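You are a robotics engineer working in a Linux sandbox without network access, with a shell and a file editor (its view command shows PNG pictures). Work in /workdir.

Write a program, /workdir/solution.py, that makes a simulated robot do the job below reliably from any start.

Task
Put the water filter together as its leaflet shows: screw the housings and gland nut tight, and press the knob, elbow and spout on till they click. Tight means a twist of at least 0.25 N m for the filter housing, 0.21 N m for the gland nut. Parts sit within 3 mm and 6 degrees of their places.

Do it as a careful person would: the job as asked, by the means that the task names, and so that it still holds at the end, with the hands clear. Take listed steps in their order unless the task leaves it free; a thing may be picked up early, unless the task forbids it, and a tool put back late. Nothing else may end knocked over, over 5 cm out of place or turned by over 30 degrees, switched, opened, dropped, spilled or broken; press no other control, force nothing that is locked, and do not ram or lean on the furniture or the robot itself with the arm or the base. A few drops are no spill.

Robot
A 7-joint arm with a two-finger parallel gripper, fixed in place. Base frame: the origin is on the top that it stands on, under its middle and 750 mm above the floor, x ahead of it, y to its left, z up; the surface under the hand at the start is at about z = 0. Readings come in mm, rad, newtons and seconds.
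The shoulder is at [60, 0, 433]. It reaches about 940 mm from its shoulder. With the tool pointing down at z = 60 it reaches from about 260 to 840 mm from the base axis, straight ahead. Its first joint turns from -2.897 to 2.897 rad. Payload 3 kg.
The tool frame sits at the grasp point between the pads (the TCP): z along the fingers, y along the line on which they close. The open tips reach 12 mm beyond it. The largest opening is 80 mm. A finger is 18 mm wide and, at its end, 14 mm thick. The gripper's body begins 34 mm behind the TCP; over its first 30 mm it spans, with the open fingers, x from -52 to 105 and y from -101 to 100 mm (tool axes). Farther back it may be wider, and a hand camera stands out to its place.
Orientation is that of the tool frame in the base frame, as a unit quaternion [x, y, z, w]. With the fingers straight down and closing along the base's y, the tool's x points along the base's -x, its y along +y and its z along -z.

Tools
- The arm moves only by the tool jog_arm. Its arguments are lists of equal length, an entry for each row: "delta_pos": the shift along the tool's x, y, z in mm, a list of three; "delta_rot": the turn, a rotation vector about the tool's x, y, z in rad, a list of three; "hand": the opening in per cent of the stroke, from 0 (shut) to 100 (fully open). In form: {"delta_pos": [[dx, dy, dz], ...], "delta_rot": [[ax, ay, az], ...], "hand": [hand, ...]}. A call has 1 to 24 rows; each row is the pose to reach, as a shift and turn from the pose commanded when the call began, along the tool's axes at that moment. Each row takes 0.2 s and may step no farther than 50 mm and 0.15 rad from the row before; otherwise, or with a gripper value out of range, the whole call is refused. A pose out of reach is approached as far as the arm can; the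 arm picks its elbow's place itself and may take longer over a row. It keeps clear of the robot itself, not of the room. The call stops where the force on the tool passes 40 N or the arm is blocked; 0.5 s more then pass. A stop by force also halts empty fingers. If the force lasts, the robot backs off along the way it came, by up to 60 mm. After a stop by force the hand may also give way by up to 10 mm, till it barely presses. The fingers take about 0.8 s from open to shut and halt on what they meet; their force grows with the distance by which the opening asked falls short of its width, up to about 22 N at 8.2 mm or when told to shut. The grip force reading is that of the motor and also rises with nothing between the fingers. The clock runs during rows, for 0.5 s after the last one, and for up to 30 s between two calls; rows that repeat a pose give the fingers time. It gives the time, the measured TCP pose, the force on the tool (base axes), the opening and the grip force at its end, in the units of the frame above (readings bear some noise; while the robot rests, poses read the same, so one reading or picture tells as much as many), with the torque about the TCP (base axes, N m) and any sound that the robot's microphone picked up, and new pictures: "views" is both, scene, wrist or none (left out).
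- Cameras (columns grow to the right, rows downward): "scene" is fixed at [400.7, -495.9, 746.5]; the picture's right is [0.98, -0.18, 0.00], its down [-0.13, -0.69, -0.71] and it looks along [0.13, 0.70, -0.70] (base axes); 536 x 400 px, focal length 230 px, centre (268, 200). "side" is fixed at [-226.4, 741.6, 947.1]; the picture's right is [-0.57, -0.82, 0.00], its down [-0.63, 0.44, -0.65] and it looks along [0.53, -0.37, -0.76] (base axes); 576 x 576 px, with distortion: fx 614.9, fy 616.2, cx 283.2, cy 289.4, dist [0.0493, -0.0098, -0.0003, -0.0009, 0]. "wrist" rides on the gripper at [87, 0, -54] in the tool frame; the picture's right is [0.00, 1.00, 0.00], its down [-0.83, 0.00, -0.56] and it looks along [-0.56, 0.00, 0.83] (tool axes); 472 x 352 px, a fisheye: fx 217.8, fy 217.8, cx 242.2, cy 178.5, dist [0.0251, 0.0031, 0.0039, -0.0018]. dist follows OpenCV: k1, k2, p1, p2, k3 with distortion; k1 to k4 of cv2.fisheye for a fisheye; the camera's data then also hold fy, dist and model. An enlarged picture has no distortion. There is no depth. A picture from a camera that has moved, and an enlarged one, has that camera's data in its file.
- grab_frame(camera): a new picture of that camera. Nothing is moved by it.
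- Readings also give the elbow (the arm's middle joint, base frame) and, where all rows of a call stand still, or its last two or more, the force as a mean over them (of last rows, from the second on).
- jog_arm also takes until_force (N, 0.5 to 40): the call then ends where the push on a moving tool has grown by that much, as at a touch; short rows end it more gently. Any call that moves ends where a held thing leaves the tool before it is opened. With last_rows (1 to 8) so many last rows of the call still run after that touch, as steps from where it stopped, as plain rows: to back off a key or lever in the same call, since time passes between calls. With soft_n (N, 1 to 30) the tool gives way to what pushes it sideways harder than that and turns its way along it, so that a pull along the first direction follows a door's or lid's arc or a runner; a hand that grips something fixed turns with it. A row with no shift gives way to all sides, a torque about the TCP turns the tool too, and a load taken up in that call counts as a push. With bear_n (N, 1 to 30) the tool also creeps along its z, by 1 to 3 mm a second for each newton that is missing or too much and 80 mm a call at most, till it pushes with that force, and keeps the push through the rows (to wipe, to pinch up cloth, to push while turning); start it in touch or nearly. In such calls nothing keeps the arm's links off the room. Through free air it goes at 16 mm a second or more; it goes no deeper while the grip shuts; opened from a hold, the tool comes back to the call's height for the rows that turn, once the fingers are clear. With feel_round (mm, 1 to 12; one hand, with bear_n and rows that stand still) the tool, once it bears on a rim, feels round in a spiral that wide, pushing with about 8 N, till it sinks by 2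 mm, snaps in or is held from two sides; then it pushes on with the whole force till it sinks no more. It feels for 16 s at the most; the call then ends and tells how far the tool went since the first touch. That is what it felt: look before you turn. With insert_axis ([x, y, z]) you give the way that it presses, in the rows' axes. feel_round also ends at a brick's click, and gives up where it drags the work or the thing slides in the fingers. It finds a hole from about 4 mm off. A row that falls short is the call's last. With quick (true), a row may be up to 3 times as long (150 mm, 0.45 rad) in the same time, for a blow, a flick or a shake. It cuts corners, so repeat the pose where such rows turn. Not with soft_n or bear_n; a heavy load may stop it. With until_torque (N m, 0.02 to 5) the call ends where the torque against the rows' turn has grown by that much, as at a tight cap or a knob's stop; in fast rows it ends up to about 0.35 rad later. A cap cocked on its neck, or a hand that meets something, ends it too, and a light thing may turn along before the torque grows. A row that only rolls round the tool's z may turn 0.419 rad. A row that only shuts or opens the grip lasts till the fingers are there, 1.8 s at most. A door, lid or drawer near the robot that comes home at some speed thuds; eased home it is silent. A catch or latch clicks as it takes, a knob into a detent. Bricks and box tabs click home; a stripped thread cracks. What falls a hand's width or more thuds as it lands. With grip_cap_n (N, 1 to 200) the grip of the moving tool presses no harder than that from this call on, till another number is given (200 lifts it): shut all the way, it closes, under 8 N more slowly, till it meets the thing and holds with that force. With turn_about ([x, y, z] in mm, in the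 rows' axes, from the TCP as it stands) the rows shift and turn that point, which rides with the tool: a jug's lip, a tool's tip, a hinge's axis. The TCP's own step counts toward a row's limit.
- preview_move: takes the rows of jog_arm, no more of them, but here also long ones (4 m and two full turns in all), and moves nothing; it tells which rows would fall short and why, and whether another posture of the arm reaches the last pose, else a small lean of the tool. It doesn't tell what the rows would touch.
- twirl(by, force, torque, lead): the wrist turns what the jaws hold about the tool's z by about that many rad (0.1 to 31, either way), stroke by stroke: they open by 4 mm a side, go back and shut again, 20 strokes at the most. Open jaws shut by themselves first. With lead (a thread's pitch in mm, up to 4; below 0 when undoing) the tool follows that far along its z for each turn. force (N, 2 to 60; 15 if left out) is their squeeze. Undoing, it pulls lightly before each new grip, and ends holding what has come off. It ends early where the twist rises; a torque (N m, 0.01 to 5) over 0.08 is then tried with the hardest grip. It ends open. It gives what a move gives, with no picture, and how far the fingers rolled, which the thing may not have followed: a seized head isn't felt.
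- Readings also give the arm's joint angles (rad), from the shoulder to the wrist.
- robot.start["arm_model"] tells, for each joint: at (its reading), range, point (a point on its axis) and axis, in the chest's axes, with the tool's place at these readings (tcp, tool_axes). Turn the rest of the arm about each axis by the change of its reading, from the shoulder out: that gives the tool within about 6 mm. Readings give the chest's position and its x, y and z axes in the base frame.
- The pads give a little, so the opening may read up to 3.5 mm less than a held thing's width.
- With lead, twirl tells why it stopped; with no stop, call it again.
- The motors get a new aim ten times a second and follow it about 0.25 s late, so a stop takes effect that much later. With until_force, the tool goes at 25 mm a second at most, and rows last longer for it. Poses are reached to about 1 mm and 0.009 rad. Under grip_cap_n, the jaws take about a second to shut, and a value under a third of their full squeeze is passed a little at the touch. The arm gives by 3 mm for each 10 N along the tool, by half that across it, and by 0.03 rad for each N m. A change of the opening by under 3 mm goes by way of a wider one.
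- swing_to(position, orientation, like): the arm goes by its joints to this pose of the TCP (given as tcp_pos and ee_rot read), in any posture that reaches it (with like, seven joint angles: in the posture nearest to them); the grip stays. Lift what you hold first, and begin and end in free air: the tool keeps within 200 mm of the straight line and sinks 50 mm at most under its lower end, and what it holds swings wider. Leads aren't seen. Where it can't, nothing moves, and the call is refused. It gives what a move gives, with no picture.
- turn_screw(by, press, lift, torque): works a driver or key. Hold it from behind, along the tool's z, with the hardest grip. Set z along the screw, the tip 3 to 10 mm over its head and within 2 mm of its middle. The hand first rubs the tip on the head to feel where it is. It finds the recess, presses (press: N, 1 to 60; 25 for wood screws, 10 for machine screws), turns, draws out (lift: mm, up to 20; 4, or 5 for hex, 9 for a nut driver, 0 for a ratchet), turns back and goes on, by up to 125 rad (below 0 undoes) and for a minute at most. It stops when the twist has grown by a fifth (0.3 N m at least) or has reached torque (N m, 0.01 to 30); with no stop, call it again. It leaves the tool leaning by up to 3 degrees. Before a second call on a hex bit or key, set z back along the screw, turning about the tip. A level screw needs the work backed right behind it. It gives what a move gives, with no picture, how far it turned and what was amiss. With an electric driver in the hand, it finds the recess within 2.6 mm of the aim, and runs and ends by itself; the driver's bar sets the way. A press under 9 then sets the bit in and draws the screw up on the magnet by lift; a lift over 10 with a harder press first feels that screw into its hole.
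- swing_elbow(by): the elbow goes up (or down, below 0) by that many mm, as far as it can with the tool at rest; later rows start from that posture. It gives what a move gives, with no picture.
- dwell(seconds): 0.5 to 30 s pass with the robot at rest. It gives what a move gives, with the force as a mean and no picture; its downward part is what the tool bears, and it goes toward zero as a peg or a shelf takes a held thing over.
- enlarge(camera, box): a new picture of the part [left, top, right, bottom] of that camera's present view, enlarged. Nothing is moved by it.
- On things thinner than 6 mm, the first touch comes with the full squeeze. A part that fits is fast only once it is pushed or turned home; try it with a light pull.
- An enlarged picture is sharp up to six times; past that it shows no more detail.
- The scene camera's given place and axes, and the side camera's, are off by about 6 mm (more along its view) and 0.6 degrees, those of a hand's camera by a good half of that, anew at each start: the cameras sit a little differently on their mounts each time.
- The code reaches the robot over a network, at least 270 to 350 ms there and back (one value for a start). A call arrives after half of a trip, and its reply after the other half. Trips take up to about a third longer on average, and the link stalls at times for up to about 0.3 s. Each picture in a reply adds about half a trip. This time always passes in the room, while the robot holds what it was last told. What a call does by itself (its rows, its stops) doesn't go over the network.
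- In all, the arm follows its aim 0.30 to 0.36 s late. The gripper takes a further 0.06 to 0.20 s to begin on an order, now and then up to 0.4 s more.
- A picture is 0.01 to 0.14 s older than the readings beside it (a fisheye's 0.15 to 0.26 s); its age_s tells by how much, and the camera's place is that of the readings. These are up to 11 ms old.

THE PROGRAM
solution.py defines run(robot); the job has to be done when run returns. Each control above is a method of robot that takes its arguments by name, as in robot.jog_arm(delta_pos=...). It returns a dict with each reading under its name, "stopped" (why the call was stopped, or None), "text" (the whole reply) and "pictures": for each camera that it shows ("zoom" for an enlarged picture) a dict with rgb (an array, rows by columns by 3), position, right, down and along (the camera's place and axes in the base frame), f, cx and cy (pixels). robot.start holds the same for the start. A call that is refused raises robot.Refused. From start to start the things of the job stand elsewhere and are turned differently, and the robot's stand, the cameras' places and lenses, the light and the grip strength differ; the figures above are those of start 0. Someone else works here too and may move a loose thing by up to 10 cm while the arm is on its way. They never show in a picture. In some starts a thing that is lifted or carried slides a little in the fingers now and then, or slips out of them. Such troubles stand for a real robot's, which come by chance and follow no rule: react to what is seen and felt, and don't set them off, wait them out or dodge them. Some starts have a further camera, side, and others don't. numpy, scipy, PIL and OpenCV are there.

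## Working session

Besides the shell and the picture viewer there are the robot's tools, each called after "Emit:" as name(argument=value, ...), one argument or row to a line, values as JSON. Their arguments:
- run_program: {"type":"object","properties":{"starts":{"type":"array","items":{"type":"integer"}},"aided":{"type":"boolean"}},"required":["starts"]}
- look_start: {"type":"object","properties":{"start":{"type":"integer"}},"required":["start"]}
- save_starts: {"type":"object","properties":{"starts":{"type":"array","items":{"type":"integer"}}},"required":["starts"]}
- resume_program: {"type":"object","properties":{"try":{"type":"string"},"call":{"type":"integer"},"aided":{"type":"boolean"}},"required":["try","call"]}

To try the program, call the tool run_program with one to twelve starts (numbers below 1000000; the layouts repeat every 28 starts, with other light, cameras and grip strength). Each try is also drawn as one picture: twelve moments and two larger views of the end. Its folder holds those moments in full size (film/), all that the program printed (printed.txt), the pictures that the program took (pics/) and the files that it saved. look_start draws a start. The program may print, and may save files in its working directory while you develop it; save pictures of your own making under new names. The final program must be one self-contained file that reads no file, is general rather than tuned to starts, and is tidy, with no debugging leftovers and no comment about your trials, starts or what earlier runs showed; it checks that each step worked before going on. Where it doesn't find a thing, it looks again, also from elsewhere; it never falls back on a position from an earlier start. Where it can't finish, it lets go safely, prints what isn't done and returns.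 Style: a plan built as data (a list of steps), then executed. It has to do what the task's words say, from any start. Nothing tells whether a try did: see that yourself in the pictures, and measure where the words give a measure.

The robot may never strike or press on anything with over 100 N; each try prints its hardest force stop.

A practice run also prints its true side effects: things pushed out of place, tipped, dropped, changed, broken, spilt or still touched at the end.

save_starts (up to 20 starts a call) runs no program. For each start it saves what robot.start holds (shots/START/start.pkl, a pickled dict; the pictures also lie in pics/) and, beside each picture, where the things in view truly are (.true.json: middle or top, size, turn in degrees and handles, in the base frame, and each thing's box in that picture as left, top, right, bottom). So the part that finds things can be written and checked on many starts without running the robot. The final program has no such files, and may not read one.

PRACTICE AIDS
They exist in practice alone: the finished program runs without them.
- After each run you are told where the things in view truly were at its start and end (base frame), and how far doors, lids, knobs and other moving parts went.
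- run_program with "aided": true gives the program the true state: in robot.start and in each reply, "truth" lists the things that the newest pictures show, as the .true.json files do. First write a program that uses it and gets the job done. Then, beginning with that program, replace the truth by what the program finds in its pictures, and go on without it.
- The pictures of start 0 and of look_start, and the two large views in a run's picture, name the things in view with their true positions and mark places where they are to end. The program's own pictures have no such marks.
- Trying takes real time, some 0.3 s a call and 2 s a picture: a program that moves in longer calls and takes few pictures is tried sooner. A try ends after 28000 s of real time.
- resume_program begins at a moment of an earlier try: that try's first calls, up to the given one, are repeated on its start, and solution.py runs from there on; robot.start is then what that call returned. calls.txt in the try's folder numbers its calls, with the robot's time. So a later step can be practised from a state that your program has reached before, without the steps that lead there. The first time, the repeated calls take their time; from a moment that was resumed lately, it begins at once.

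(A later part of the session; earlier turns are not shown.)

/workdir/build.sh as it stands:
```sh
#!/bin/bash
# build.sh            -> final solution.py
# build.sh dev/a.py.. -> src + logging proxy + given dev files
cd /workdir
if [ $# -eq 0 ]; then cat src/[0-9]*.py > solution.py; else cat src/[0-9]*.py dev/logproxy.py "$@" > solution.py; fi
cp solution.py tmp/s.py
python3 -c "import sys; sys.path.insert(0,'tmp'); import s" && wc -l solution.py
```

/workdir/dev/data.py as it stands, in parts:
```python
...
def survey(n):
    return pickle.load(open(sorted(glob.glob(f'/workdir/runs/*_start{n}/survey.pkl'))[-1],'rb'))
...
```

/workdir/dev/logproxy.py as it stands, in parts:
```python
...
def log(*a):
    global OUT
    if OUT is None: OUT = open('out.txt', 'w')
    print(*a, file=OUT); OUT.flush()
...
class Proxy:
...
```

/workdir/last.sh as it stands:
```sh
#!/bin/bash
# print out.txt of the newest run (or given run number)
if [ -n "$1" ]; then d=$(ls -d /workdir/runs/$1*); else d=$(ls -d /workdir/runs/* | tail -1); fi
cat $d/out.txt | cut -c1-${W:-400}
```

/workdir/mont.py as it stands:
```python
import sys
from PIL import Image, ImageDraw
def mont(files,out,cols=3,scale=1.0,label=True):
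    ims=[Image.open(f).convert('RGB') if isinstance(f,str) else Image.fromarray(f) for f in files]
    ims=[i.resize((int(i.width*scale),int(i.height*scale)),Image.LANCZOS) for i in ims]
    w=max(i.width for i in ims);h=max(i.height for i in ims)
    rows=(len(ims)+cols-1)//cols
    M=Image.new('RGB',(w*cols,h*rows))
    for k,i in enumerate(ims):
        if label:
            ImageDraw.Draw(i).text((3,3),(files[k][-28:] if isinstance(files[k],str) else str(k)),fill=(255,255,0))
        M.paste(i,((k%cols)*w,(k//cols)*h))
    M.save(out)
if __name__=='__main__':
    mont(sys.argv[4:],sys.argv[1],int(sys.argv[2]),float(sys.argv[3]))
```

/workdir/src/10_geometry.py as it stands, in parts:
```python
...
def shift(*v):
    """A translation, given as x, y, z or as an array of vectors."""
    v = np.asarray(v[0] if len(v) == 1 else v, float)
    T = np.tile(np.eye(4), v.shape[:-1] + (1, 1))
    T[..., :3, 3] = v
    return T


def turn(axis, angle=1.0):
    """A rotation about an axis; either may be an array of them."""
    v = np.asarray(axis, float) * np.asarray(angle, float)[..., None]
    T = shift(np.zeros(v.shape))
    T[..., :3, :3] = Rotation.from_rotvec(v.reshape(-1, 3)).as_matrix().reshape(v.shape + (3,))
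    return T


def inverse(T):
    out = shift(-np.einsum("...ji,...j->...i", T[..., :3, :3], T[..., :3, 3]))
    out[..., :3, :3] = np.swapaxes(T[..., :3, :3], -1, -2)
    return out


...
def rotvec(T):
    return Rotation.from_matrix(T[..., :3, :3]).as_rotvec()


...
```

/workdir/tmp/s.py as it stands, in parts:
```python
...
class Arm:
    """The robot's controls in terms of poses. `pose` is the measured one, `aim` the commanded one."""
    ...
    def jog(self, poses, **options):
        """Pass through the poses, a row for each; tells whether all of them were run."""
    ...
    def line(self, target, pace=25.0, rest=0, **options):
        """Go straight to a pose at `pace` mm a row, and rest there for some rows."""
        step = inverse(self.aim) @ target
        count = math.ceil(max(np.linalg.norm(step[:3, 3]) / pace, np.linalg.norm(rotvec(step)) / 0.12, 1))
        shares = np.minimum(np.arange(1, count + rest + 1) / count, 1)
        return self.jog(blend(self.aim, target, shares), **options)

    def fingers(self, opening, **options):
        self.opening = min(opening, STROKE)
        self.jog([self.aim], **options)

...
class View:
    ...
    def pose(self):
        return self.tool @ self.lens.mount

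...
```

```bash
cd /workdir && cat dev/data.py dev/survey.py dev/logproxy.py dev/layouts.py dev/xhead.py dev/x1.py tmp/t.py tmp/t2.py tmp/t3.py
```

```text
import sys,glob,pickle,json,time
sys.path[:0]=['/workdir/tmp','/workdir/dev','/workdir']
import numpy as np, cv2
from mont import mont
from layouts import things
np.set_printoptions(precision=2,suppress=True,linewidth=200)
def survey(n):
    return pickle.load(open(sorted(glob.glob(f'/workdir/runs/*_start{n}/survey.pkl'))[-1],'rb'))
from s import *
def views_of(d, tags=('inner','outer')):
    lens=Lens(CAMERA.copy(),np.zeros(3,np.float32)); V=[]
    for v in d['views']:
        if v['tag'] in tags: w=View(v['pic'],lens,v['pose'],80); w.rgb=v['pic']['rgb']; w.tag=v['tag']; V.append(w)
    return lens,V
def draw(view,items,others=[],scale=2,crop=None):
    im=cv2.resize(view.rgb,None,fx=scale,fy=scale,interpolation=cv2.INTER_CUBIC)
    for kind,pose in items:
        P=view.samples(kind.outline,pose)[0][view.visible(kind.outline,pose,others)]
        for u in (view.project(P)[0]+.5)*scale: im[int(u[1]):int(u[1])+2,int(u[0]):int(u[0])+2]=(255,0,255)
    if crop:
        u=((view.project(apply(items[0][1],items[0][0].middle))[0]+.5)*scale).astype(int); im=np.pad(im,((crop,crop),(crop,crop),(0,0))); u=np.clip(u,0,472*scale)
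        im=im[u[1]:u[1]+2*crop,u[0]:u[0]+2*crop]
    return im
def show(T): return f'({T[0,3]:.1f},{T[1,3]:.1f},{T[2,3]:.1f}) yaw {heading(T[:3,0])/DEG:.1f} tilt {between(T[:3,2],Z)/DEG:.0f}'
def kit():
    return [Thing('ring',RING) for _ in range(3)]+[Thing('housing',HOUSING) for _ in range(3)]+[Thing(c,cartridge(k)) for c,k in (('orange','orange'),('black','black'),('white','pale'))]+[Thing(n,k) for n,k in (('spout',SPOUT),('knob',KNOB),('spindle',SPINDLE),('elbow',ELBOW),('nut',NUT))]
def centre(th,pose):
    c={'elbow':(8.5,0,20),'spout':(32.4,0,76)}.get(th.name,th.kind.middle); return apply(pose,c)
def error(th,pose,known):
    if pose is None: return 999,None
    c=centre(th,pose); t=min((t for t in known if th.name in t['name']),key=lambda t:np.linalg.norm(c-t['centre'])); return np.linalg.norm(c-t['centre']),t
def residuals(kind,pairs,others=[]):
    """median outward offsets per solid and sort of edge; pairs=(view,pose)"""
    o=kind.outline; idx=np.concatenate([[k]*len(edge_samples(s)) for k,s in enumerate(kind.shape)]); R={}
    for v,pose in pairs:
        seen=v.visible(o,pose,others)
        if not seen.any(): continue
        P,N,_,border=v.samples(o,pose); off,st,px=v.edges(P[seen],N[seen],2.0)
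        ax=np.array([kind.shape[k].pose[:3,2] for k in idx]); top=(o.second*ax).sum(-1)
        for k,t,fl,b,x,s_ in zip(idx[seen],top[seen],o.flank[seen],border[seen],off,st):
            R.setdefault((int(k),'flank' if fl and not t else ('top' if t>0 else 'bot' if t<0 else 'side')+('' if b else '-in')),[]).append((x,s_))
    for k in sorted({k for k,_ in R}):
        s=kind.shape[k]; print(f'  {k} r{s.half[0]:.1f} z{s.pose[2,3]-s.half[2]:.1f}..{s.pose[2,3]+s.half[2]:.1f}',' | '.join(f'{w} n{len(v)} {np.median([a[0] for a in v]):+.2f}~{np.median(np.abs(np.array(v)[:,0]-np.median(np.array(v)[:,0]))):.2f} s{np.median([a[1] for a in v]):.2f}' for (kk,w),v in sorted(R.items()) if kk==k))

def run(robot):
    r = Proxy(robot); a = Arm(r); rng = np.random.default_rng(0); data = []; known = []
    lens = robot.start['pictures']['wrist']
    def shoot(tag, uv, half):
        u, v = np.clip(uv, half, np.array([472, 352]) - half)
        box = [int(u - half), int(v - half), int(u + half), int(v + half)]
        p = r.enlarge(camera='wrist', box=box)['pictures']['zoom']
        data.append(dict(tag=tag, pic=p, pose=a.pose.copy(), joints=a.joints.copy(), truth=r.truth, box=box))
        for t in r.truth:
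            if not any(o['name'] == t['name'] and np.linalg.norm(np.array(o['centre']) - t['centre']) < 4 for o in known): known.append(t)
    def pixel(P):
        c = apply(inverse(a.pose @ CAMERA), P); t = math.atan2(math.hypot(c[0], c[1]), c[2]); return np.array([242, 178]) + 218 * t * (1 + .025 * t * t) * unit(c[:2])
    def swing(q):
        for leg in legs(a.joints, q): a.swing(leg)
    a.line(shift(0, 0, 460 - a.pose[2, 3]) @ a.pose, 45)
    Q = np.array([a.joints[0], -0.55, 0, 2.62, 0, 0.72, -math.pi]); swing(Q); done = []
    for az in range(-126, 109, 26):
        Q[0] = az * DEG; swing(Q.copy()); shoot('outer', (242, 100), 100); shoot('inner', (242, 186), 84)
        for t in list(known):
            c = np.array(t['centre'])
            if abs(wrap(heading(c - SHOULDER) - Q[0])) < 13.5 * DEG and any(k in t['name'] for k in ('nut', 'knob', 'elbow', 'spindle')) and t['name'] not in done:
                done.append(t['name']); shoot(t['name'], pixel(c), 40)
    get = lambda k: [t for t in known if k in t['name']]
    try:
        b = get('filter base')[0]; B = shift(*b['centre'][:2], 0) @ turn(Z, b['yaw'] * DEG)
        solids = [TABLE, WALL.moved(B), box((-2000, 2000), (-2000, 2000), (0, 150))]
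        for l in get('leaflet'): solids.append(box((-215, 215), (-100, 100), (0, 270)).moved(shift(*l['centre'][:2], 0) @ turn(Z, l['yaw'] * DEG)))
        for u, spins in ((-120, (-20, 0, 20)), (-120, (160, 180, 200)), (110, (70, 90, 110)), (110, (250, 270, 290))):
            target = apply(B, (u, 0, 32))
            T = np.array([shift(target) @ turn(Z, az * DEG) @ turn(Y, tilt * DEG) @ turn(Z, -az * DEG) @ turn(Z, b['yaw'] * DEG + s * DEG) @ shift(0, 0, 330) @ turn(X, math.pi) @ turn(X, -12 * DEG) @ inverse(CAMERA)
                          for az in range(0, 360, 45) for tilt in (8, 20) for s in spins])
            S = stations(T[:, None], solids, 80)
            if not S: log('no view', u, spins); continue
            s = min(S, key=lambda s: s.cost + travel(s.joints[-1], a.joints))
            for w in route(a.joints, s.joints[-1], solids, hand_balls(80), rng): swing(w)
            shoot('base', pixel(target), 80)
    except Exception: log(traceback.format_exc())
    pickle.dump(dict(views=data, known=known, start={k: v for k, v in robot.start.items()}), open('survey.pkl', 'wb'))


# ======== DEV: logging proxy
import pickle, sys, time, traceback
np.set_printoptions(precision=2, suppress=True, linewidth=220)
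OUT = None
def log(*a):
    global OUT
    if OUT is None: OUT = open('out.txt', 'w')
    print(*a, file=OUT); OUT.flush()
KEYS = ('time_s','tcp_pos','ee_rot','wrist_force','moment','finger_gap','grasp_force','joint angles','elbow','chest position','chest axes')
class Proxy:
    def __init__(s, robot):
        s._r = robot; s.start = robot.start; s.Refused = robot.Refused; s.n = 0; s.truth = robot.start.get('truth'); s.last = robot.start
    def __getattr__(s, name):
        fn = getattr(s._r, name)
        def call(**kw):
            short = {k: (np.round(v, 2).tolist() if isinstance(v, (list, float)) else v) for k, v in kw.items() if k not in ('delta_pos', 'delta_rot', 'hand', 'orientation', 'like')}
            if 'hand' in kw: short = dict(n=len(kw['hand']), d=np.round(kw['delta_pos'][-1], 1).tolist(), r=np.round(kw['delta_rot'][-1], 3).tolist(), h=round(kw['hand'][-1] * .8, 1), **short)
            s.n += 1
            try: r = fn(**kw)
            except s.Refused as e:
                log(f'  #{s.n} {name} {short} REFUSED {e}'); raise
            if 'truth' in r: s.truth = r['truth']
            if 'tcp_pos' in r:
                s.last = r
                extra = [l[:150] for l in r['text'].split('\n') if l.split(':')[0] not in KEYS + ('mean force',) and 'joints allow a turn' not in l and not l.startswith('stopped')]
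                st = str(r['stopped'] or '').replace('the force on the tool changed by as much as was asked', 'TOUCH').replace("; the commanded pose now lies on the row's line, as far along as the tool got", '').replace('stopped in ', '')
                f = lambda v: ','.join('%g' % x for x in v)
                log(f"  #{s.n} {name[:5]} {' '.join(f'{k}={f(v) if isinstance(v, list) else v}' for k, v in short.items() if k != 'position')} > t{r['time_s']:.0f} p {f(r['tcp_pos'])} F {f(r['wrist_force'])} M {f(r['moment'])} g {r['finger_gap']}", st, extra or '')
            elif 'heard' in r.get('text', ''): log('  pic', [l for l in r['text'].split('\n') if 'heard' in l])
            return r
        return call
import json,glob,pickle,numpy as np
def things(n):
    out=[]
    for f in sorted(glob.glob(f'/workdir/shots/{n}/pics/*.true.json')):
        d=json.load(open(f)); d=d if isinstance(d,list) else d.get('things',d)
        for t in d:
            if not any(o['name']==t['name'] and np.linalg.norm(np.array(o['centre'])-t['centre'])<3 for o in out): out.append(t)
    return out
if __name__=='__main__':
    for n in range(28):
        s=pickle.load(open(f'/workdir/shots/{n}/start.pkl','rb'))
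        T=things(n); b=[t for t in T if 'base' in t['name']]
        print(n,s['tcp_pos'],list(s['pictures']),len(T),[ (t.get('centre'),t['yaw']) for t in b])

def run(robot):
    r = Proxy(robot); a = Arm(r); rng = np.random.default_rng(0)
    def zoom(P, half=50):
        c = apply(inverse(a.pose @ CAMERA), P); t = math.atan2(math.hypot(c[0], c[1]), c[2]); uv = np.array([242, 178]) + 218 * t * (1 + .025 * t * t) * unit(c[:2])
        u, v = np.clip(uv, half, np.array([472, 352]) - half)
        r.enlarge(camera='wrist', box=[int(u - half), int(v - half), int(u + half), int(v + half)])
        return r.truth
    def tell(P, half=50):
        for t in zoom(P, half):
            if np.linalg.norm((np.array(t['centre']) - P)[:2]) < 40: log('     truth', t['name'], t['centre'], t['yaw'], t['tilt'], t['foot_top_z'])
    B = shift(265, 359.4, 0) @ turn(Z, -90 * DEG); BD = shift(308, 39, 0) @ turn(Z, -91 * DEG); LF = shift(549, 423, 0) @ turn(Z, -97 * DEG)
    fixed = [TABLE, WALL.moved(B)] + [s.moved(B) for s in BASE_SOLIDS] + [s.moved(BD) for s in BOARD_SOLIDS] + [s.moved(LF) for s in LEAFLET_SOLIDS]
    P = {n: Part(n, k, shift(*p)) for n, k, p in [('r1', RING, (227, 121, 18)), ('r2', RING, (225, 41, 18)), ('r3', RING, (224, -39, 18)), ('white', CARTRIDGE, (363, 490, 0)), ('black', CARTRIDGE, (10, 481, 0)), ('orange', CARTRIDGE, (163, 708, 0)),
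         ('h1', HOUSING, (107, 502, 0)), ('h2', HOUSING, (376, 714, 0)), ('h3', HOUSING, (189, 798, 0)), ('spindle', SPINDLE, (410, -113, 0)), ('nut', NUT, (340, -116, 0)), ('knob', KNOB, (480, 114, 0))]}
    P['spout'] = Part('spout', SPOUT, BD @ shift(75, 83, 10) @ turn(Z, math.pi))
    def solids(*without): return fixed + [s for p in P.values() if p not in without for s in p.solids()]
    def B_(u, v, z): return apply(B, (u, v, z))
    def goto(q, balls, without=()):
        t = time.time(); way = route(a.joints, q, solids(*without), balls, rng)
        for w in way:
            for leg in legs(a.joints, w): a.swing(leg)
    def station(pose, h, lean, gap, rise, without, span=0, yaws=range(0, 360, 15)):
        G = np.array([shift(0, 0, h) @ turn(Z, y * DEG) @ turn(Y, lean * DEG) @ DOWN for y in yaws])
        paths = shift(np.outer(np.linspace(0, rise, 4), Z)) @ (pose @ G)[:, None]
        if span: paths = np.concatenate([about(pose[:3, 3], turn(Z, -np.linspace(span, 0, 5)[:-1])) @ paths[:, :1], paths], 1)
        t = time.time(); S = stations(paths, solids(*without), gap); s = min(S, key=lambda s: s.cost + travel(s.joints[-1], a.joints)); log('station', len(S), s.index * 15, round(s.cost, 1), s.joints[0], round(time.time() - t, 2))
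        station.all = S; return s, G[s.index]
    def pick(part, lean=0, rise=80, **kw):
        h, width = part.kind.holds[0]; gap = min(80, width + 16)
        s, G = station(part.pose, h, lean, gap, rise, [part], **kw); T = s.poses[0]
        a.fingers(gap); goto(s.joints[-1], hand_balls(gap))
        a.line(shift(0, 0, 25) @ T); a.line(T, 10, until_force=6); a.fingers(0); a.line(s.poses[-1], 15); tell(a.pose[:3, 3], 70)
        return G
    def bring(part, G, seat, lean=0, rise=80, span=0, **kw):
        h, width = part.kind.holds[0]
        s, G2 = station(seat, h, lean, min(80, width + 10), rise, [part], span, **kw)
        held = np.column_stack([apply(inverse(G), part.kind.balls[:, :3]), part.kind.balls[:, 3]])
        t = time.time(); S = sorted(station.all, key=lambda s: s.cost + 2 * travel(s.joints[-1], a.joints))[:8]
        C = [carrying(a.joints, s, solids(part), np.concatenate([hand_balls(width), held]), rng) for s in S]; k = int(np.argmin([c[1] for c in C])); s = S[k]
        pred = tracked(a.joints, C[k][0])[-1]; log('carry', np.array([c[1] for c in C]), len(C[k][0]), round(time.time() - t, 1))
        a.jog(C[k][0]); log('  pred err', a.joints - pred, 'plan err', a.joints - s.joints[-1]); part.pose = seat
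        return s.poses[-4]
    up = lambda d, T: shift(0, 0, d) @ T
    exec(SCRIPT, {**globals(), **locals()})
SCRIPT = '''
V = B_(140, -26, 50); a.opening = 0
a.fingers(40); T = a.pose.copy(); T[:3, 3] = (239, 219.4, 53.5); T = about(V, turn(Z, .35)) @ T
for tq, step in ((.2, .02), (.25, .02), (.25, .02), (.3, .02), (.3, .02), (.35, .02), (.35, .05), (.45, .05), (.6, .05), (.6, .1), (1.0, .1), (1.0, .1), (1.0, .14)):
    a.line(T); a.fingers(0)
    a.jog(about(V, turn(Z, -np.arange(step, .421, step))) @ T, until_torque=tq); log('   hand turned', round(rotvec(a.pose @ inverse(T))[2] / DEG, 1))
    a.fingers(40); tell(V, 40)
'''
import sys; sys.path.insert(0,'/workdir/dev')
from data import *
res=pickle.load(open('tmp/bases.pkl','rb')); out={}
for n in map(int,sys.argv[1:]):
    d=survey(n); lens,V=views_of(d); room=Room(kit()); room.base.pose,lens.mount,lens.white=res[n]; t=time.time()
    s,room.leaflet.pose=room.search_leaflet(V); tl=[t for t in d['known'] if 'leaf' in t['name']][0]
    line=f'{n} leaf {s:.2f} {np.linalg.norm(room.leaflet.pose[:2,3]-tl["centre"][:2]):.0f} '
    s,room.board.pose=room.search(room.board,V); line+=f'board {s:.2f} '
    for th in room.parts:
        if th.name=='spout': s,th.pose=room.settle(th,room.board.pose@shift(*SPOUT_HOLDER,10)@turn(Z,math.pi),V)
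        else: s,th.pose=room.search(th,V)
        e,tr=error(th,th.pose,d['known']); line+=f'{th.name[:3]} {s:.2f}/{e:.0f}'+('! ' if e>4 else ' ')
    print(line,f'{time.time()-t:.0f}s'); out[n]=room
    pickle.dump([(th.name,th.pose) for th in room.things],open(f'tmp/room{n}.pkl','wb'))
import sys; sys.path.insert(0,'/workdir/dev')
from data import *
res=pickle.load(open('tmp/bases.pkl','rb')); ims=[]
for n in map(int,sys.argv[1:]):
    d=survey(n); lens,V=views_of(d); room=Room(kit()); room.base.pose,lens.mount,lens.white=res[n]
    for th,(nm,p) in zip(room.things,pickle.load(open(f'tmp/room{n}.pkl','rb'))): th.pose=p
    used=[]
    for th in room.parts:
        e,t=error(th,th.pose,d['known'])
        if e<15: used.append(t); c=centre(th,th.pose); r=unit((c-SHOULDER)*(1,1,0)); dd=c-t['centre']; print(n,th.name,round(np.linalg.norm((c-SHOULDER)[:2])),np.array([dd@r,dd@np.cross(Z,r),dd[2]]),round(between(th.pose[:3,2],Z)/DEG),t['tilt'])
    for t in d['known']:
        if t not in used and not any(k in t['name'] for k in('ring','leaf')):
            c=np.array(t['centre']); print('  missed',t['name'],c)
            for v in V:
                if v.shows(c,10): u=v.project(c)[0].astype(int); ims.append(np.pad(v.rgb,((90,90),(90,90),(0,0)))[u[1]:u[1]+180,u[0]:u[0]+180])
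mont(ims,'tmp/a.png',9,1)
import sys; sys.path.insert(0,'/workdir/dev')
from data import *
L=pickle.load(open('runs/008_start0/log.pkl','rb')); print(len(L),type(L[0]),[type(x) for x in L[0]])
lens=Lens(CAMERA.copy(),np.float32((0,-.04,-.02))); V=[]
for z,p,R,*_ in L:
    T=shift(p); T[:3,:3]=R; v=View(z,lens,T,80); v.rgb=z['rgb']; V.append(v)
B=shift(265,260,0)@turn(Z,-90*DEG)
V=[v for v in V if v.visible(BASE.outline,B,[]).sum()>30]; print(len(V),[int(v.f) for v in V])
for r in (12,6,3): B=fit(BASE,B,V,STAND,reach=r,mount_slack=(4,4,8,.008,.008,.008)); m=inverse(CAMERA)@lens.mount; print(show(B),m[:3,3],rotvec(m)*1000,score(BASE,B,V,STAND))
mont([draw(v,[(BASE,B)],STAND,scale=2) for v in V[:6]],'tmp/a.png',3,.7)
residuals(BASE,[(v,B) for v in V],STAND)
```

View /workdir/start0/pics/000_side.png

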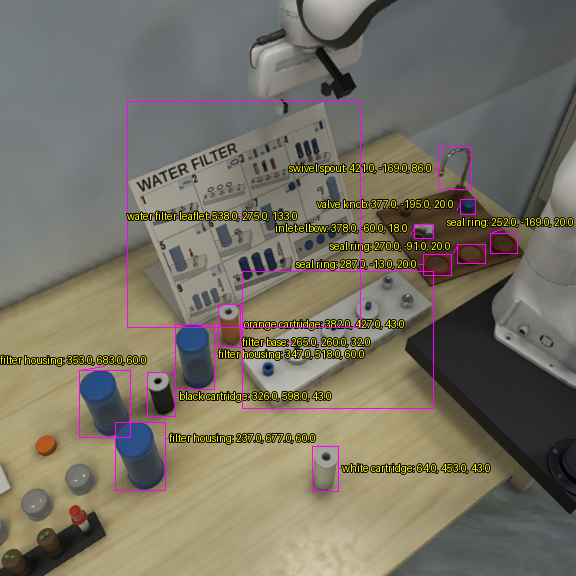

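```bash
cd /workdir && cat > tmp/v.py <<'EOF'
import sys; sys.path.insert(0,'/workdir/dev')
from data import *
d=survey(int(sys.argv[1])); 
o=[v['pic']['rgb'] for v in d['views'] if v['tag']=='outer'][::-1]; i=[v['pic']['rgb'] for v in d['views'] if v['tag']=='inner'][::-1]
print([ (v['tag'],int(v['pic']['f'])) for v in d['views']])
mont(o[:5]+i[:5]+o[5:]+i[5:],'tmp/a.png',5,.7)
for t in d['known']: print(t['name'],t['centre'],t['yaw'],t['tilt'])
EOF
python3 tmp/v.py 10
```

```text
[('outer', 370), ('inner', 549), ('valve knob', 1236), ('outer', 370), ('inner', 549), ('valve spindle', 1213), ('inlet elbow', 1149), ('outer', 370), ('inner', 549), ('gland nut', 1244), ('outer', 370), ('inner', 549), ('outer', 370), ('inner', 549), ('outer', 370), ('inner', 549), ('outer', 370), ('inner', 549), ('outer', 370), ('inner', 549), ('outer', 370), ('inner', 549), ('outer', 370), ('inner', 549)]
seal ring [27.0, -286.0, 20.0] -140.0 0
white cartridge [570.0, -115.0, 43.0] 93.0 0
seal ring [-34.0, -337.0, 20.0] -140.0 0
black cartridge [291.0, 242.0, 43.0] -70.0 0
seal ring [-96.0, -388.0, 20.0] -140.0 0
orange cartridge [461.0, 9.0, 43.0] -138.0 0
valve spindle [80.0, -400.0, 32.0] -86.0 0
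filter housing [294.0, -250.0, 60.0] -100.0 0
filter housing [220.0, 111.0, 60.0] -145.0 0
filter housing [597.0, -10.0, 60.0] 9.0 0
gland nut [168.0, -390.0, 14.0] -60.0 29
valve knob [-198.0, -337.0, 10.0] -70.0 0
swivel spout [38.0, -491.0, 86.0] 130.0 1
inlet elbow [-79.0, -492.0, 12.0] -170.0 90
water filter leaflet [428.0, -356.0, 133.0] -132.0 0
level float [562.0, 272.0, 45.0] -135.0 0
```

View /workdir/tmp/a.png

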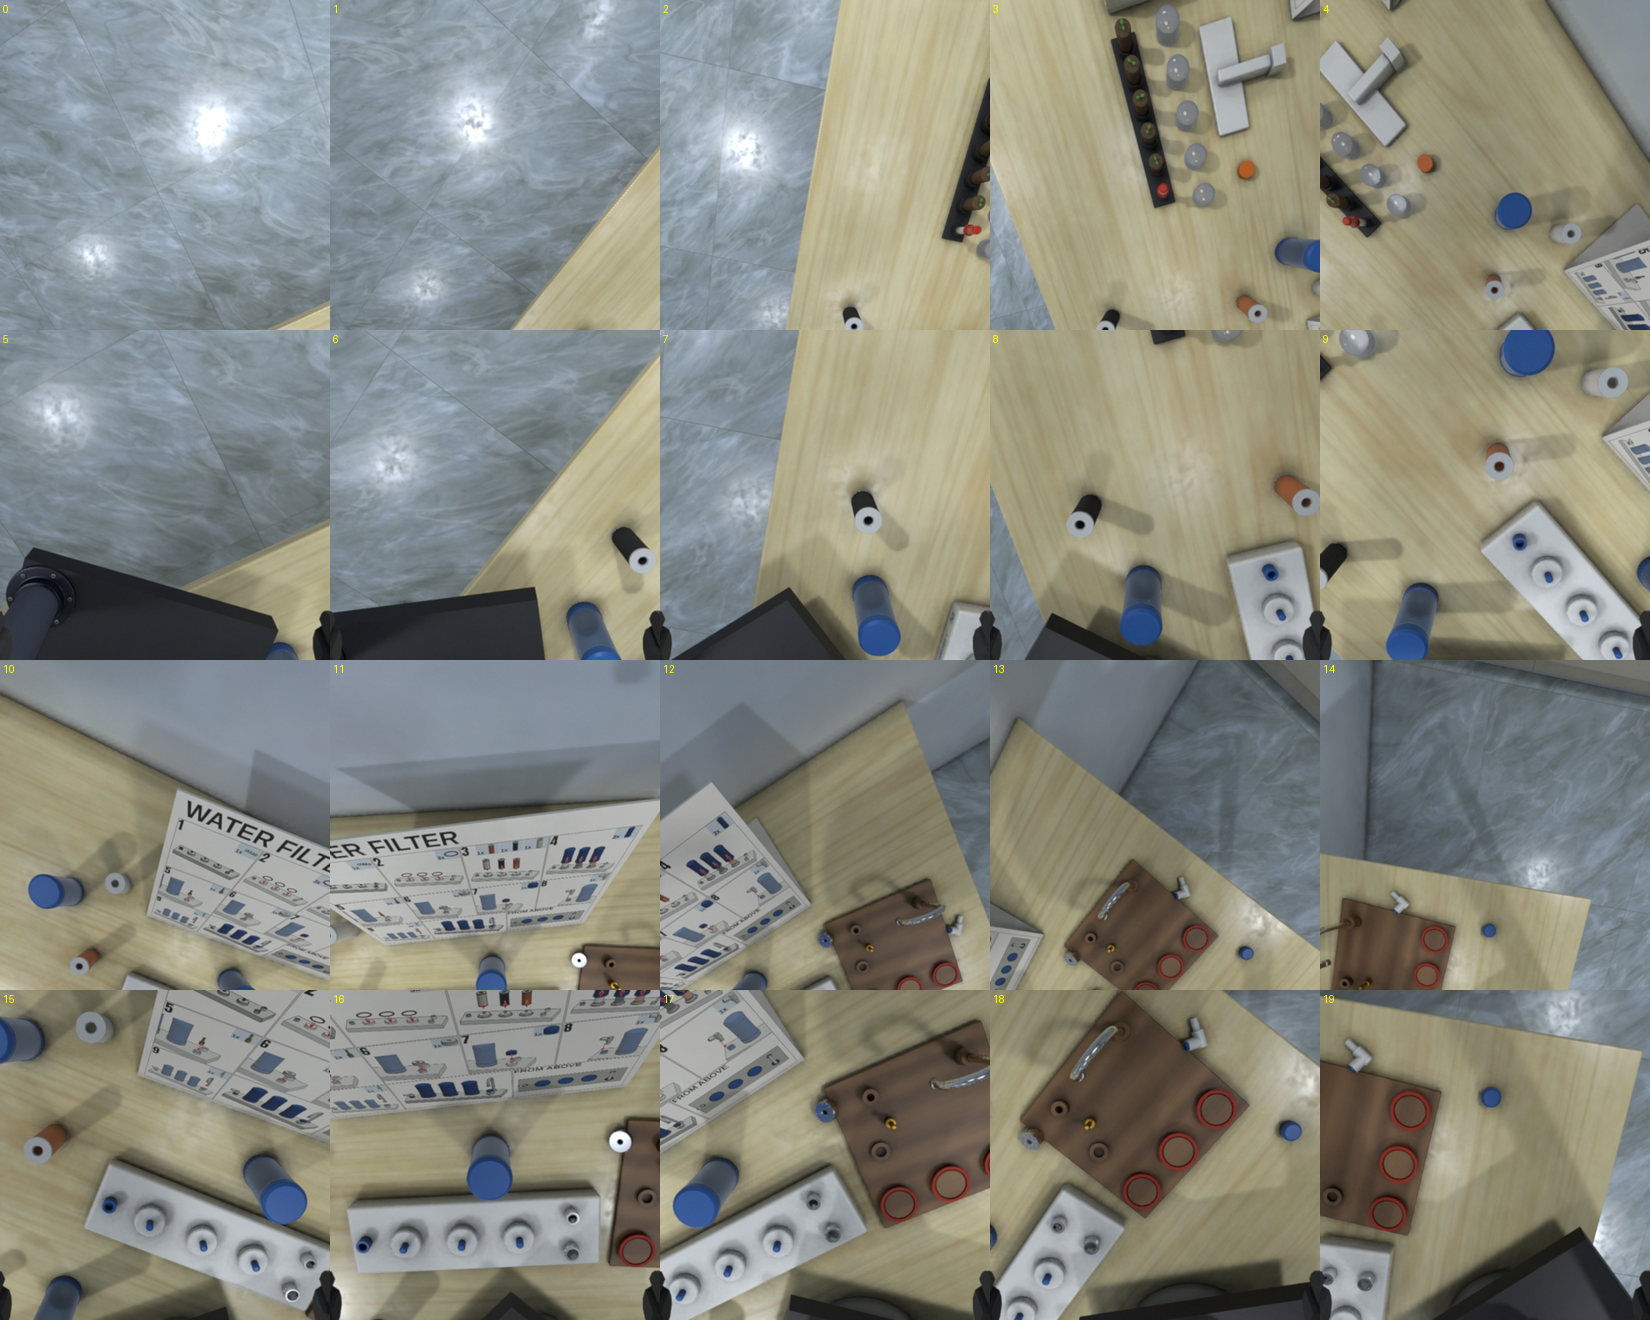

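```bash
cd /workdir && grep -n "twirl" runs/012_start12/out.txt | cut -c1-600; tail -8 runs/012_start12/out.txt | cut -c1-300; tail -5 runs/012_start12/calls.txt | cut -c1-200; tail -22 runs/022_start12/out.txt | cut -c1-250
```

```text
145:  #74 twirl {'by': 3.0, 'force': 20, 'lead': 3.0, 'torque': 0.35} -> t200.3 p[263.8, 296.3, 148.1] F[0.5, 0.3, 0.0] M[0.03, 0.01, -0.02] g69.4/0.0  ['fingers rolled: 3.002', 'strokes: 2']
149:  #76 twirl {'by': 3.0, 'force': 20, 'lead': 3.0, 'torque': 0.35} -> t220.6 p[264.9, 295.7, 146.2] F[0.0, 1.1, 1.0] M[-0.04, -0.01, 0.03] g69.4/0.0  ['fingers rolled: 3.002', 'strokes: 3']
153:  #78 twirl {'by': 3.0, 'force': 20, 'lead': 3.0, 'torque': 0.35} -> t238.3 p[264.8, 295.4, 144.8] F[-0.2, 0.2, 0.0] M[-0.01, -0.02, 0.0] g68.6/0.2  ['fingers rolled: 3.002', 'strokes: 2']
157:  #80 twirl {'by': 3.0, 'force': 20, 'lead': 3.0, 'torque': 0.35} -> t262.9 p[264.7, 295.9, 143.7] F[0.3, 0.0, 0.4] M[-0.02, 0.01, -0.01] g68.7/0.1  ['fingers rolled: 3.002', 'strokes: 3']
161:  #82 twirl {'by': 3.0, 'force': 20, 'lead': 3.0, 'torque': 0.35} -> t287.5 p[264.9, 295.8, 142.3] F[-0.5, 0.0, 1.1] M[0.02, 0.02, -0.02] g68.7/0.0  ['fingers rolled: 3.002', 'strokes: 3']
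165:  #84 twirl {'by': 3.0, 'force': 20, 'lead': 3.0, 'torque': 0.35} -> t312.4 p[265.4, 295.1, 140.9] F[-0.3, 0.2, -1.1] M[0.0, -0.01, 0.02] g68.5/0.2  ['fingers rolled: 3.002', 'strokes: 3']
169:  #86 twirl {'by': 3.0, 'force': 20, 'lead': 3.0, 'torque': 0.35} -> t336.3 p[264.7, 295.4, 139.9] F[-0.9, -0.3, -0.5] M[0.04, 0.03, -0.03] g68.4/0.1 STOP the twist at the wrist rose to the torque asked for ['fingers rolled: 1.274', 'strokes: 3', 'stopped: the twist at the wrist rose to the torque asked for']
  #86 twirl {'by': 3.0, 'force': 20, 'lead': 3.0, 'torque': 0.35} -> t336.3 p[264.7, 295.4, 139.9] F[-0.9, -0.3, -0.5] M[0.04, 0.03, -0.03] g68.4/0.1 STOP the twist at the wrist rose to the torque asked for ['fingers rolled: 1.274', 'strokes: 3', 'stopped: the twist at the wrist rose to the torque a
     truth seal ring [265.0, 296.0, 34.0] -167.0 0 [32.0, 36.0]
     truth orange cartridge [264.0, 295.0, 91.0] 29.0 0 [48.0, 133.0]
     truth filter housing [265.0, 295.0, 96.0] -83.0 0 [36.0, 156.0]
  #88 jog_arm {'n': 6, 'd': [-3.1, -1.0, -79.9], 'r': [0.0, 0.0, 0.0], 'h': 70.0} -> t339.0 p[264.4, 296.4, 219.8] F[0.7, 0.0, -0.1] M[0.01, -0.01, 0.03] g70.5/0.1  
     truth seal ring [265.0, 296.0, 34.0] -167.0 0 [32.0, 36.0]
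     truth orange cartridge [264.0, 295.0, 91.0] 29.0 0 [48.0, 133.0]
     truth filter housing [265.0, 295.0, 96.0] -83.0 0 [36.0, 156.0]
125 312.8 s enlarge
126 336.3 s twirl
127 336.7 s enlarge
128 339.0 s jog_arm
129 339.3 s enlarge
  #57 jog_a n=2 d=-0,-0,42 r=-0,-0,-0 h=0.0 > t819 p 294,219.1,185.7 F -0.9,0.9,0.4 M 0.01,0,-0.01 g 9.2  
     truth swivel spout [261.0, 219.0, 137.0] -90.0 1 [60.0, 214.0]
  #59 jog_a n=12 d=-0,-0,33 r=-0,-0,-0 h=0.0 until_force=4 > t822 p 295.4,219.8,174.4 F -0.3,-0.9,0.5 M 0,-0.01,0.01 g 9.2 row 7: TOUCH 
     truth swivel spout [263.0, 219.0, 125.0] -90.0 1 [48.0, 203.0]
  #61 jog_a n=8 d=-0,0,8 r=0,0,0 h=0.0 until_force=6 > t825 p 294.9,219.7,166.1 F -0.6,-0.8,0.1 M 0.01,0.04,0 g 9.2  
     truth swivel spout [262.0, 219.0, 117.0] -90.0 1 [40.0, 194.0]
  #63 jog_a n=8 d=-0,0,8 r=0,0,0 h=0.0 until_force=8 > t828 p 294.5,219.5,158.9 F 0.3,0.6,-0.2 M -0.01,-0.02,0 g 9.2  
     truth swivel spout [262.0, 219.0, 110.0] -90.0 1 [33.0, 187.0]
  #65 jog_a n=8 d=-0,0,8 r=0,0,0 h=0.0 until_force=8 > t830 p 296.5,219.1,156.5 F 3.9,-0.9,-5.7 M 0.04,0.07,0.01 g 9.2 row 4: TOUCH ['heard: snap']
     truth swivel spout [263.0, 219.0, 109.0] -90.0 0 [32.0, 185.0]
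  #67 jog_a n=8 d=-0,0,8 r=0,0,0 h=0.0 until_force=8 > t832 p 296.5,219.1,156.5 F 3.6,-0.5,0.2 M 0.04,-0.02,0.02 g 9.2 row 4: TOUCH 
     truth swivel spout [263.0, 219.0, 109.0] -90.0 0 [32.0, 185.0]
  #69 jog_a n=4 d=0,-0,0 r=0,-0,-0.1 h=0.0 > t835 p 296.3,219.3,156.5 F 3.3,1.3,-4.2 M -0.23,0.05,-0.11 g 9.2  
     truth swivel spout [263.0, 219.0, 109.0] -90.0 0 [32.0, 185.0]
  #71 jog_a n=4 d=0,0,0 r=-0,-0,0.1 h=0.0 > t837 p 295.7,219.1,156.5 F 2.3,-1.4,0.1 M 0,-0.02,0.12 g 9.2  
  #72 jog_a n=5 d=0,-0,-3 r=0,0,0 h=0.0 until_force=8 > t839 p 295.5,219.2,157.2 F -0.9,-1.7,2.1 M -0.08,0.03,-0.01 g 9.2 row 4: TOUCH ['heard: pop']
  #73 jog_a n=1 d=0,-0,0 r=0,0,0 h=30.0 > t840 p 295.3,219.2,156.4 F 0,-0.1,-0.2 M 0.02,-0.02,-0.01 g 30.4  
  #74 jog_a n=2 d=0,-0,-50 r=0,0,0 h=30.0 > t842 p 295.3,221.5,208.3 F -0.1,-0.5,0.3 M -0.01,0,0.02 g 30.4  
     truth swivel spout [258.0, 219.0, 107.0] -90.0 3 [28.0, 185.0]
  #76 swing  > t846 p 313.4,-104.5,87.3 F 0,-0.2,0.4 M 0,0.01,-0.02 g 30.4  
  #77 swing  > t848 p 257.1,-125.8,80.2 F -1.2,0.8,-0.1 M 0.04,-0.03,0 g 30.4  
     truth inlet elbow [257.0, -126.0, 8.0] -95.0 90 [-1.0, 16.0]
```

```bash
cd /workdir && cat > dev/x2.py <<'EOF'

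def run(robot):
    r = Proxy(robot); a = Arm(r)
    def tell():
        r.enlarge(camera='wrist', box=[142, 100, 342, 300])
        for t in r.truth:
            if np.linalg.norm((np.array(t['centre']) - (265, 296, 0))[:2]) < 80: log('     truth', t['name'], t['centre'], t['yaw'], t['tilt'], t['foot_top_z'])
    T = a.pose.copy(); T[:3, 3] = (264.7, 295.4, 140); a.opening = 70
    a.line(T); a.fingers(0); tell()
    a.jog(T @ turn(Z, -np.arange(.1, .51, .1))); tell()
    ang = -.5
    for k in range(22):
        ang += .05 if k < 6 else .025
        a.jog([T @ turn(Z, ang)] * 3); log('      cmd', round(ang, 3), 'is', round(rotvec(inverse(T) @ a.pose)[2], 3), 'Mz', a.moment[2], 'grip', r.last['grasp_force'])
    tell()
    for k in range(6):
        ang += .1
        a.jog([T @ turn(Z, ang)] * 3); log('      cmd', round(ang, 3), 'is', round(rotvec(inverse(T) @ a.pose)[2], 3), 'Mz', a.moment[2])
    tell(); log(r.last['text'])
    a.fingers(70); a.line(shift(0, 0, 80) @ a.aim)
EOF
./build.sh dev/x2.py
```

```text
974 solution.py
```

Emit:
resume_program(
  try="012_start12",
  call=128,
  aided=true,
)

```text
start 12: the program ran to its end; ended at 396 s after 37 calls; force stops 0; side effects: none; picture: runs/026_start12/film.png
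truly, at the start (base frame, mm): seal ring middle [227.0, 121.0, 20.0], turned -91.0 degrees; white cartridge middle [363.0, 490.0, 43.0], turned 5.0 degrees; seal ring middle [225.0, 41.0, 20.0], turned -91.0 degrees; black cartridge middle [10.0, 481.0, 43.0], turned 140.0 degrees; seal ring middle [224.0, -39.0, 20.0], turned -91.0 degrees; orange cartridge middle [163.0, 708.0, 43.0], turned 89.0 degrees; valve spindle middle [410.0, -113.0, 22.0], turned -118.0 degrees; filter housing middle [189.0, 798.0, 60.0], turned 76.0 degrees; filter housing middle [376.0, 714.0, 60.0], turned -127.0 degrees; filter housing middle [107.0, 502.0, 60.0], turned -71.0 degrees; gland nut middle [340.0, -116.0, 7.0], turned -111.0 degrees; valve knob middle [480.0, 114.0, 10.0], turned -85.0 degrees; swivel spout middle [389.0, -4.0, 86.0], turned 179.0 degrees; inlet elbow middle [257.0, -126.0, 8.0], turned -95.0 degrees; filter parts board middle [308.0, 39.0, 22.0], turned -91.0 degrees; water filter leaflet middle [549.0, 423.0, 133.0], turned -97.0 degrees
truly, at the end (base frame, mm): seal ring middle [264.0, 296.0, 34.0], turned -168.0 degrees; white cartridge middle [363.0, 490.0, 43.0], turned 5.0 degrees; seal ring middle [225.0, 41.0, 20.0], turned -91.0 degrees; black cartridge middle [10.0, 481.0, 43.0], turned 140.0 degrees; seal ring middle [224.0, -39.0, 20.0], turned -91.0 degrees; orange cartridge middle [264.0, 295.0, 91.0], turned 28.0 degrees; filter housing middle [189.0, 798.0, 60.0], turned 76.0 degrees; filter housing middle [376.0, 714.0, 60.0], turned -127.0 degrees; filter housing middle [264.0, 295.0, 96.0], turned 133.0 degrees; gland nut middle [340.0, -116.0, 7.0], turned -111.0 degrees; valve knob middle [480.0, 114.0, 10.0], turned -85.0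 degrees; swivel spout middle [389.0, -4.0, 86.0], turned 179.0 degrees; inlet elbow middle [257.0, -126.0, 8.0], turned -95.0 degrees; filter base middle [264.0, 359.0, 32.0], turned -90.0 degrees; water filter leaflet middle [549.0, 423.0, 133.0], turned -97.0 degrees; filter parts board middle [308.0, 39.0, 22.0], turned -91.0 degrees
```

```bash
cd /workdir && ./last.sh | grep -v "^  #" ; ./last.sh | grep -E "heard|STOP|row " | cut -c1-250
```

```text
     truth seal ring [264.0, 296.0, 34.0] -167.0 0 [32.0, 36.0]
     truth orange cartridge [265.0, 295.0, 91.0] 29.0 0 [48.0, 133.0]
     truth filter housing [265.0, 295.0, 96.0] 179.0 0 [36.0, 156.0]
     truth filter base [265.0, 359.0, 32.0] -90.0 0 [0.0, 64.0]
     truth seal ring [264.0, 296.0, 34.0] -167.0 0 [32.0, 36.0]
     truth orange cartridge [265.0, 295.0, 91.0] 29.0 0 [48.0, 133.0]
     truth filter housing [265.0, 295.0, 97.0] -152.0 0 [37.0, 157.0]
     truth filter base [265.0, 359.0, 32.0] -90.0 0 [0.0, 64.0]
      cmd -0.45 is -0.445 Mz 0.03 grip 33.2
      cmd -0.4 is -0.401 Mz 0.0 grip 33.3
      cmd -0.35 is -0.353 Mz -0.04 grip 33.2
      cmd -0.3 is -0.3 Mz -0.06 grip 33.0
      cmd -0.25 is -0.248 Mz -0.05 grip 32.9
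      cmd -0.2 is -0.203 Mz -0.05 grip 33.0
      cmd -0.175 is -0.174 Mz 0.03 grip 32.6
      cmd -0.15 is -0.145 Mz 0.02 grip 33.0
      cmd -0.125 is -0.127 Mz 0.04 grip 32.8
      cmd -0.1 is -0.1 Mz -0.02 grip 32.2
      cmd -0.075 is -0.075 Mz 0.0 grip 32.9
      cmd -0.05 is -0.05 Mz 0.02 grip 33.1
      cmd -0.025 is -0.023 Mz -0.03 grip 32.5
      cmd -0.0 is 0.002 Mz 0.0 grip 32.8
      cmd 0.025 is 0.027 Mz -0.03 grip 33.3
      cmd 0.05 is 0.054 Mz 0.02 grip 33.1
      cmd 0.075 is 0.071 Mz -0.01 grip 33.1
      cmd 0.1 is 0.097 Mz 0.02 grip 32.4
      cmd 0.125 is 0.125 Mz -0.05 grip 32.8
      cmd 0.15 is 0.151 Mz -0.01 grip 32.9
      cmd 0.175 is 0.178 Mz -0.02 grip 32.2
      cmd 0.2 is 0.198 Mz -0.07 grip 33.1
     truth seal ring [264.0, 296.0, 34.0] -168.0 0 [32.0, 36.0]
     truth orange cartridge [264.0, 295.0, 91.0] 28.0 0 [48.0, 133.0]
     truth filter housing [264.0, 295.0, 96.0] 168.0 0 [36.0, 156.0]
     truth filter base [264.0, 359.0, 32.0] -90.0 0 [0.0, 64.0]
      cmd 0.3 is 0.299 Mz 0.04
      cmd 0.4 is 0.397 Mz 0.02
      cmd 0.5 is 0.496 Mz 0.05
      cmd 0.6 is 0.596 Mz -0.01
      cmd 0.7 is 0.699 Mz 0.02
      cmd 0.8 is 0.8 Mz 0.0
     truth seal ring [264.0, 296.0, 34.0] -168.0 0 [32.0, 36.0]
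     truth orange cartridge [264.0, 295.0, 91.0] 28.0 0 [48.0, 133.0]
     truth filter housing [264.0, 295.0, 96.0] 133.0 0 [36.0, 156.0]
     truth filter base [264.0, 359.0, 32.0] -90.0 0 [0.0, 64.0]
time_s: 391.1
tcp_pos: [264.0, 294.3, 140.6]
ee_rot: [0.647, 0.762, -0.022, 0.001]
wrist_force: [-2.0, -3.0, 0.6]
mean force: [-1.94, -2.41, 0.01]
moment: [-0.04, 0.37, 0.0]
finger_gap: 53.6
grasp_force: 32.5
joint angles: [1.669, 0.29, -0.536, 2.751, 0.71, 0.241, 1.857]
elbow: [86.4, 159.6, 718.0]
joints allow a turn about the tool's z of: [0.524, -6.283]
chest position: [-0.1, -0.0, 433.1]
chest axes: [[1.0, 0.0, 0.0], [0.0, 1.0, 0.0], [0.0, 0.0, 1.0]]
```

```bash
cd /workdir && grep -A3 "twirl" runs/012_start12/out.txt | grep housing; cat > dev/x2.py <<'EOF'

def run(robot):
    r = Proxy(robot); a = Arm(r)
    def tell():
        r.enlarge(camera='wrist', box=[142, 100, 342, 300])
        log('     truth', [(t['name'][-7:], t['centre'], t['yaw'], t['foot_top_z']) for t in r.truth if np.linalg.norm((np.array(t['centre']) - (265, 296, 0))[:2]) < 80 and 'cart' not in t['name']])
    T = a.pose.copy(); T[:3, 3] = (264.7, 295.4, 140); a.opening = 70
    a.line(T); tell()
    for stroke in range(3):
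        a.fingers(70); a.jog(T @ turn(Z, np.linspace(0, -1.6, 5))); a.fingers(0); out = []
        for ang in np.arange(-1.5, .01, .1):
            a.jog([T @ turn(Z, ang)] * 3); out.append(a.moment[2])
        log('   Mz', np.array(out)); tell()
    a.fingers(70); a.line(shift(0, 0, 80) @ a.aim)
EOF
./build.sh dev/x2.py
```

```text
     truth filter housing [265.0, 296.0, 104.0] 131.0 0 [44.0, 164.0]
     truth filter housing [265.0, 296.0, 102.0] -40.0 0 [42.0, 162.0]
     truth filter housing [265.0, 296.0, 101.0] 148.0 0 [41.0, 161.0]
     truth filter housing [265.0, 296.0, 99.0] -24.0 0 [39.0, 159.0]
     truth filter housing [265.0, 296.0, 98.0] 164.0 0 [38.0, 158.0]
     truth filter housing [265.0, 296.0, 97.0] -9.0 0 [37.0, 157.0]
     truth filter housing [265.0, 295.0, 96.0] -83.0 0 [36.0, 156.0]
968 solution.py
```

Emit:
resume_program(
  try="012_start12",
  call=128,
  aided=true,
)

```text
start 12: the program ran to its end; ended at 443 s after 64 calls; force stops 2, the hardest at 40 N; side effects: none; picture: runs/027_start12/film.png
truly, at the start (base frame, mm): seal ring middle [227.0, 121.0, 20.0], turned -91.0 degrees; white cartridge middle [363.0, 490.0, 43.0], turned 5.0 degrees; seal ring middle [225.0, 41.0, 20.0], turned -91.0 degrees; black cartridge middle [10.0, 481.0, 43.0], turned 140.0 degrees; seal ring middle [224.0, -39.0, 20.0], turned -91.0 degrees; orange cartridge middle [163.0, 708.0, 43.0], turned 89.0 degrees; valve spindle middle [410.0, -113.0, 22.0], turned -118.0 degrees; filter housing middle [189.0, 798.0, 60.0], turned 76.0 degrees; filter housing middle [376.0, 714.0, 60.0], turned -127.0 degrees; filter housing middle [107.0, 502.0, 60.0], turned -71.0 degrees; gland nut middle [340.0, -116.0, 7.0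], turned -111.0 degrees; valve knob middle [480.0, 114.0, 10.0], turned -85.0 degrees; swivel spout middle [389.0, -4.0, 86.0], turned 179.0 degrees; inlet elbow middle [257.0, -126.0, 8.0], turned -95.0 degrees; filter parts board middle [308.0, 39.0, 22.0], turned -91.0 degrees; water filter leaflet middle [549.0, 423.0, 133.0], turned -97.0 degrees
truly, at the end (base frame, mm): seal ring middle [255.0, 298.0, 34.0], turned -174.0 degrees; white cartridge middle [363.0, 490.0, 43.0], turned 5.0 degrees; seal ring middle [225.0, 41.0, 20.0], turned -91.0 degrees; black cartridge middle [10.0, 481.0, 43.0], turned 140.0 degrees; seal ring middle [224.0, -39.0, 20.0], turned -91.0 degrees; orange cartridge middle [256.0, 297.0, 91.0], turned 26.0 degrees; filter housing middle [189.0, 798.0, 60.0], turned 76.0 degrees; filter housing middle [376.0, 714.0, 60.0], turned -127.0 degrees; filter housing middle [256.0, 297.0, 96.0], turned 110.0 degrees; gland nut middle [340.0, -116.0, 7.0], turned -111.0 degrees; valve knob middle [480.0, 114.0, 10.0], turned -85.0 degrees; swivel spout middle [389.0, -4.0, 86.0], turned 179.0 degrees; inlet elbow middle [257.0, -126.0, 8.0], turned -95.0 degrees; filter base middle [259.0, 361.0, 32.0], turned -93.0 degrees; filter parts board middle [308.0, 39.0, 22.0], turned -91.0 degrees; water filter leaflet middle [549.0, 423.0, 133.0], turned -97.0 degrees
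```

```bash
cd /workdir && ./last.sh | grep -v "^  #" ; ./last.sh | grep -E "heard|STOP|row " | cut -c1-250
```

```text
     truth [('al ring', [265.0, 296.0, 34.0], -167.0, [32.0, 36.0]), ('housing', [265.0, 296.0, 96.0], 179.0, [36.0, 156.0]), ('er base', [265.0, 360.0, 32.0], -90.0, [0.0, 64.0])]
   Mz [ 0.02 -0.05  0.03 -0.04 -0.08  0.01 -0.04 -0.03  0.18  0.54  0.98  1.33  1.18  1.02  0.84  1.17]
     truth [('al ring', [263.0, 296.0, 34.0], -169.0, [32.0, 36.0]), ('housing', [263.0, 295.0, 96.0], 117.0, [36.0, 156.0]), ('er base', [264.0, 359.0, 32.0], -90.0, [0.0, 64.0])]
   Mz [1.2  1.1  0.64 1.2  1.22 0.93 0.45 1.23 0.7  0.91 0.47 1.25 1.25 0.84 0.86 1.09]
     truth [('al ring', [260.0, 297.0, 34.0], -171.0, [32.0, 36.0]), ('housing', [261.0, 296.0, 96.0], 114.0, [36.0, 156.0]), ('er base', [262.0, 360.0, 32.0], -91.0, [0.0, 64.0])]
   Mz [ 1.41  1.14  1.15  0.83  1.3   1.1   0.68  0.99  1.34  1.08  0.8   0.51  1.24  1.11 -0.13 -0.04]
     truth [('al ring', [255.0, 298.0, 34.0], -174.0, [32.0, 36.0]), ('housing', [256.0, 297.0, 96.0], 110.0, [36.0, 156.0]), ('er base', [259.0, 361.0, 32.0], -93.0, [0.0, 64.0])]
  #60 jog_a n=3 d=0,0,-0 r=-0,-0,0.1 h=0.0 > t438 p 264.1,292.4,141.1 F -1.8,-4.4,0.2 M 1.24,-0.61,-0.13 g 53.7 row 3: the force on the tool passed its limit at 40 N (the readings are from after the stop); the commanded pose is now the measured one [
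  #61 jog_a n=3 d=0.8,3,1 r=-0.002,0.001,0.133 h=0.0 > t439 p 264.7,291.1,141.1 F -1,-2.6,0.2 M 0.84,-0.46,-0.04 g 53.5 row 3: the force on the tool passed its limit at 40 N (the readings are from after the stop); the commanded pose is now the measur
```

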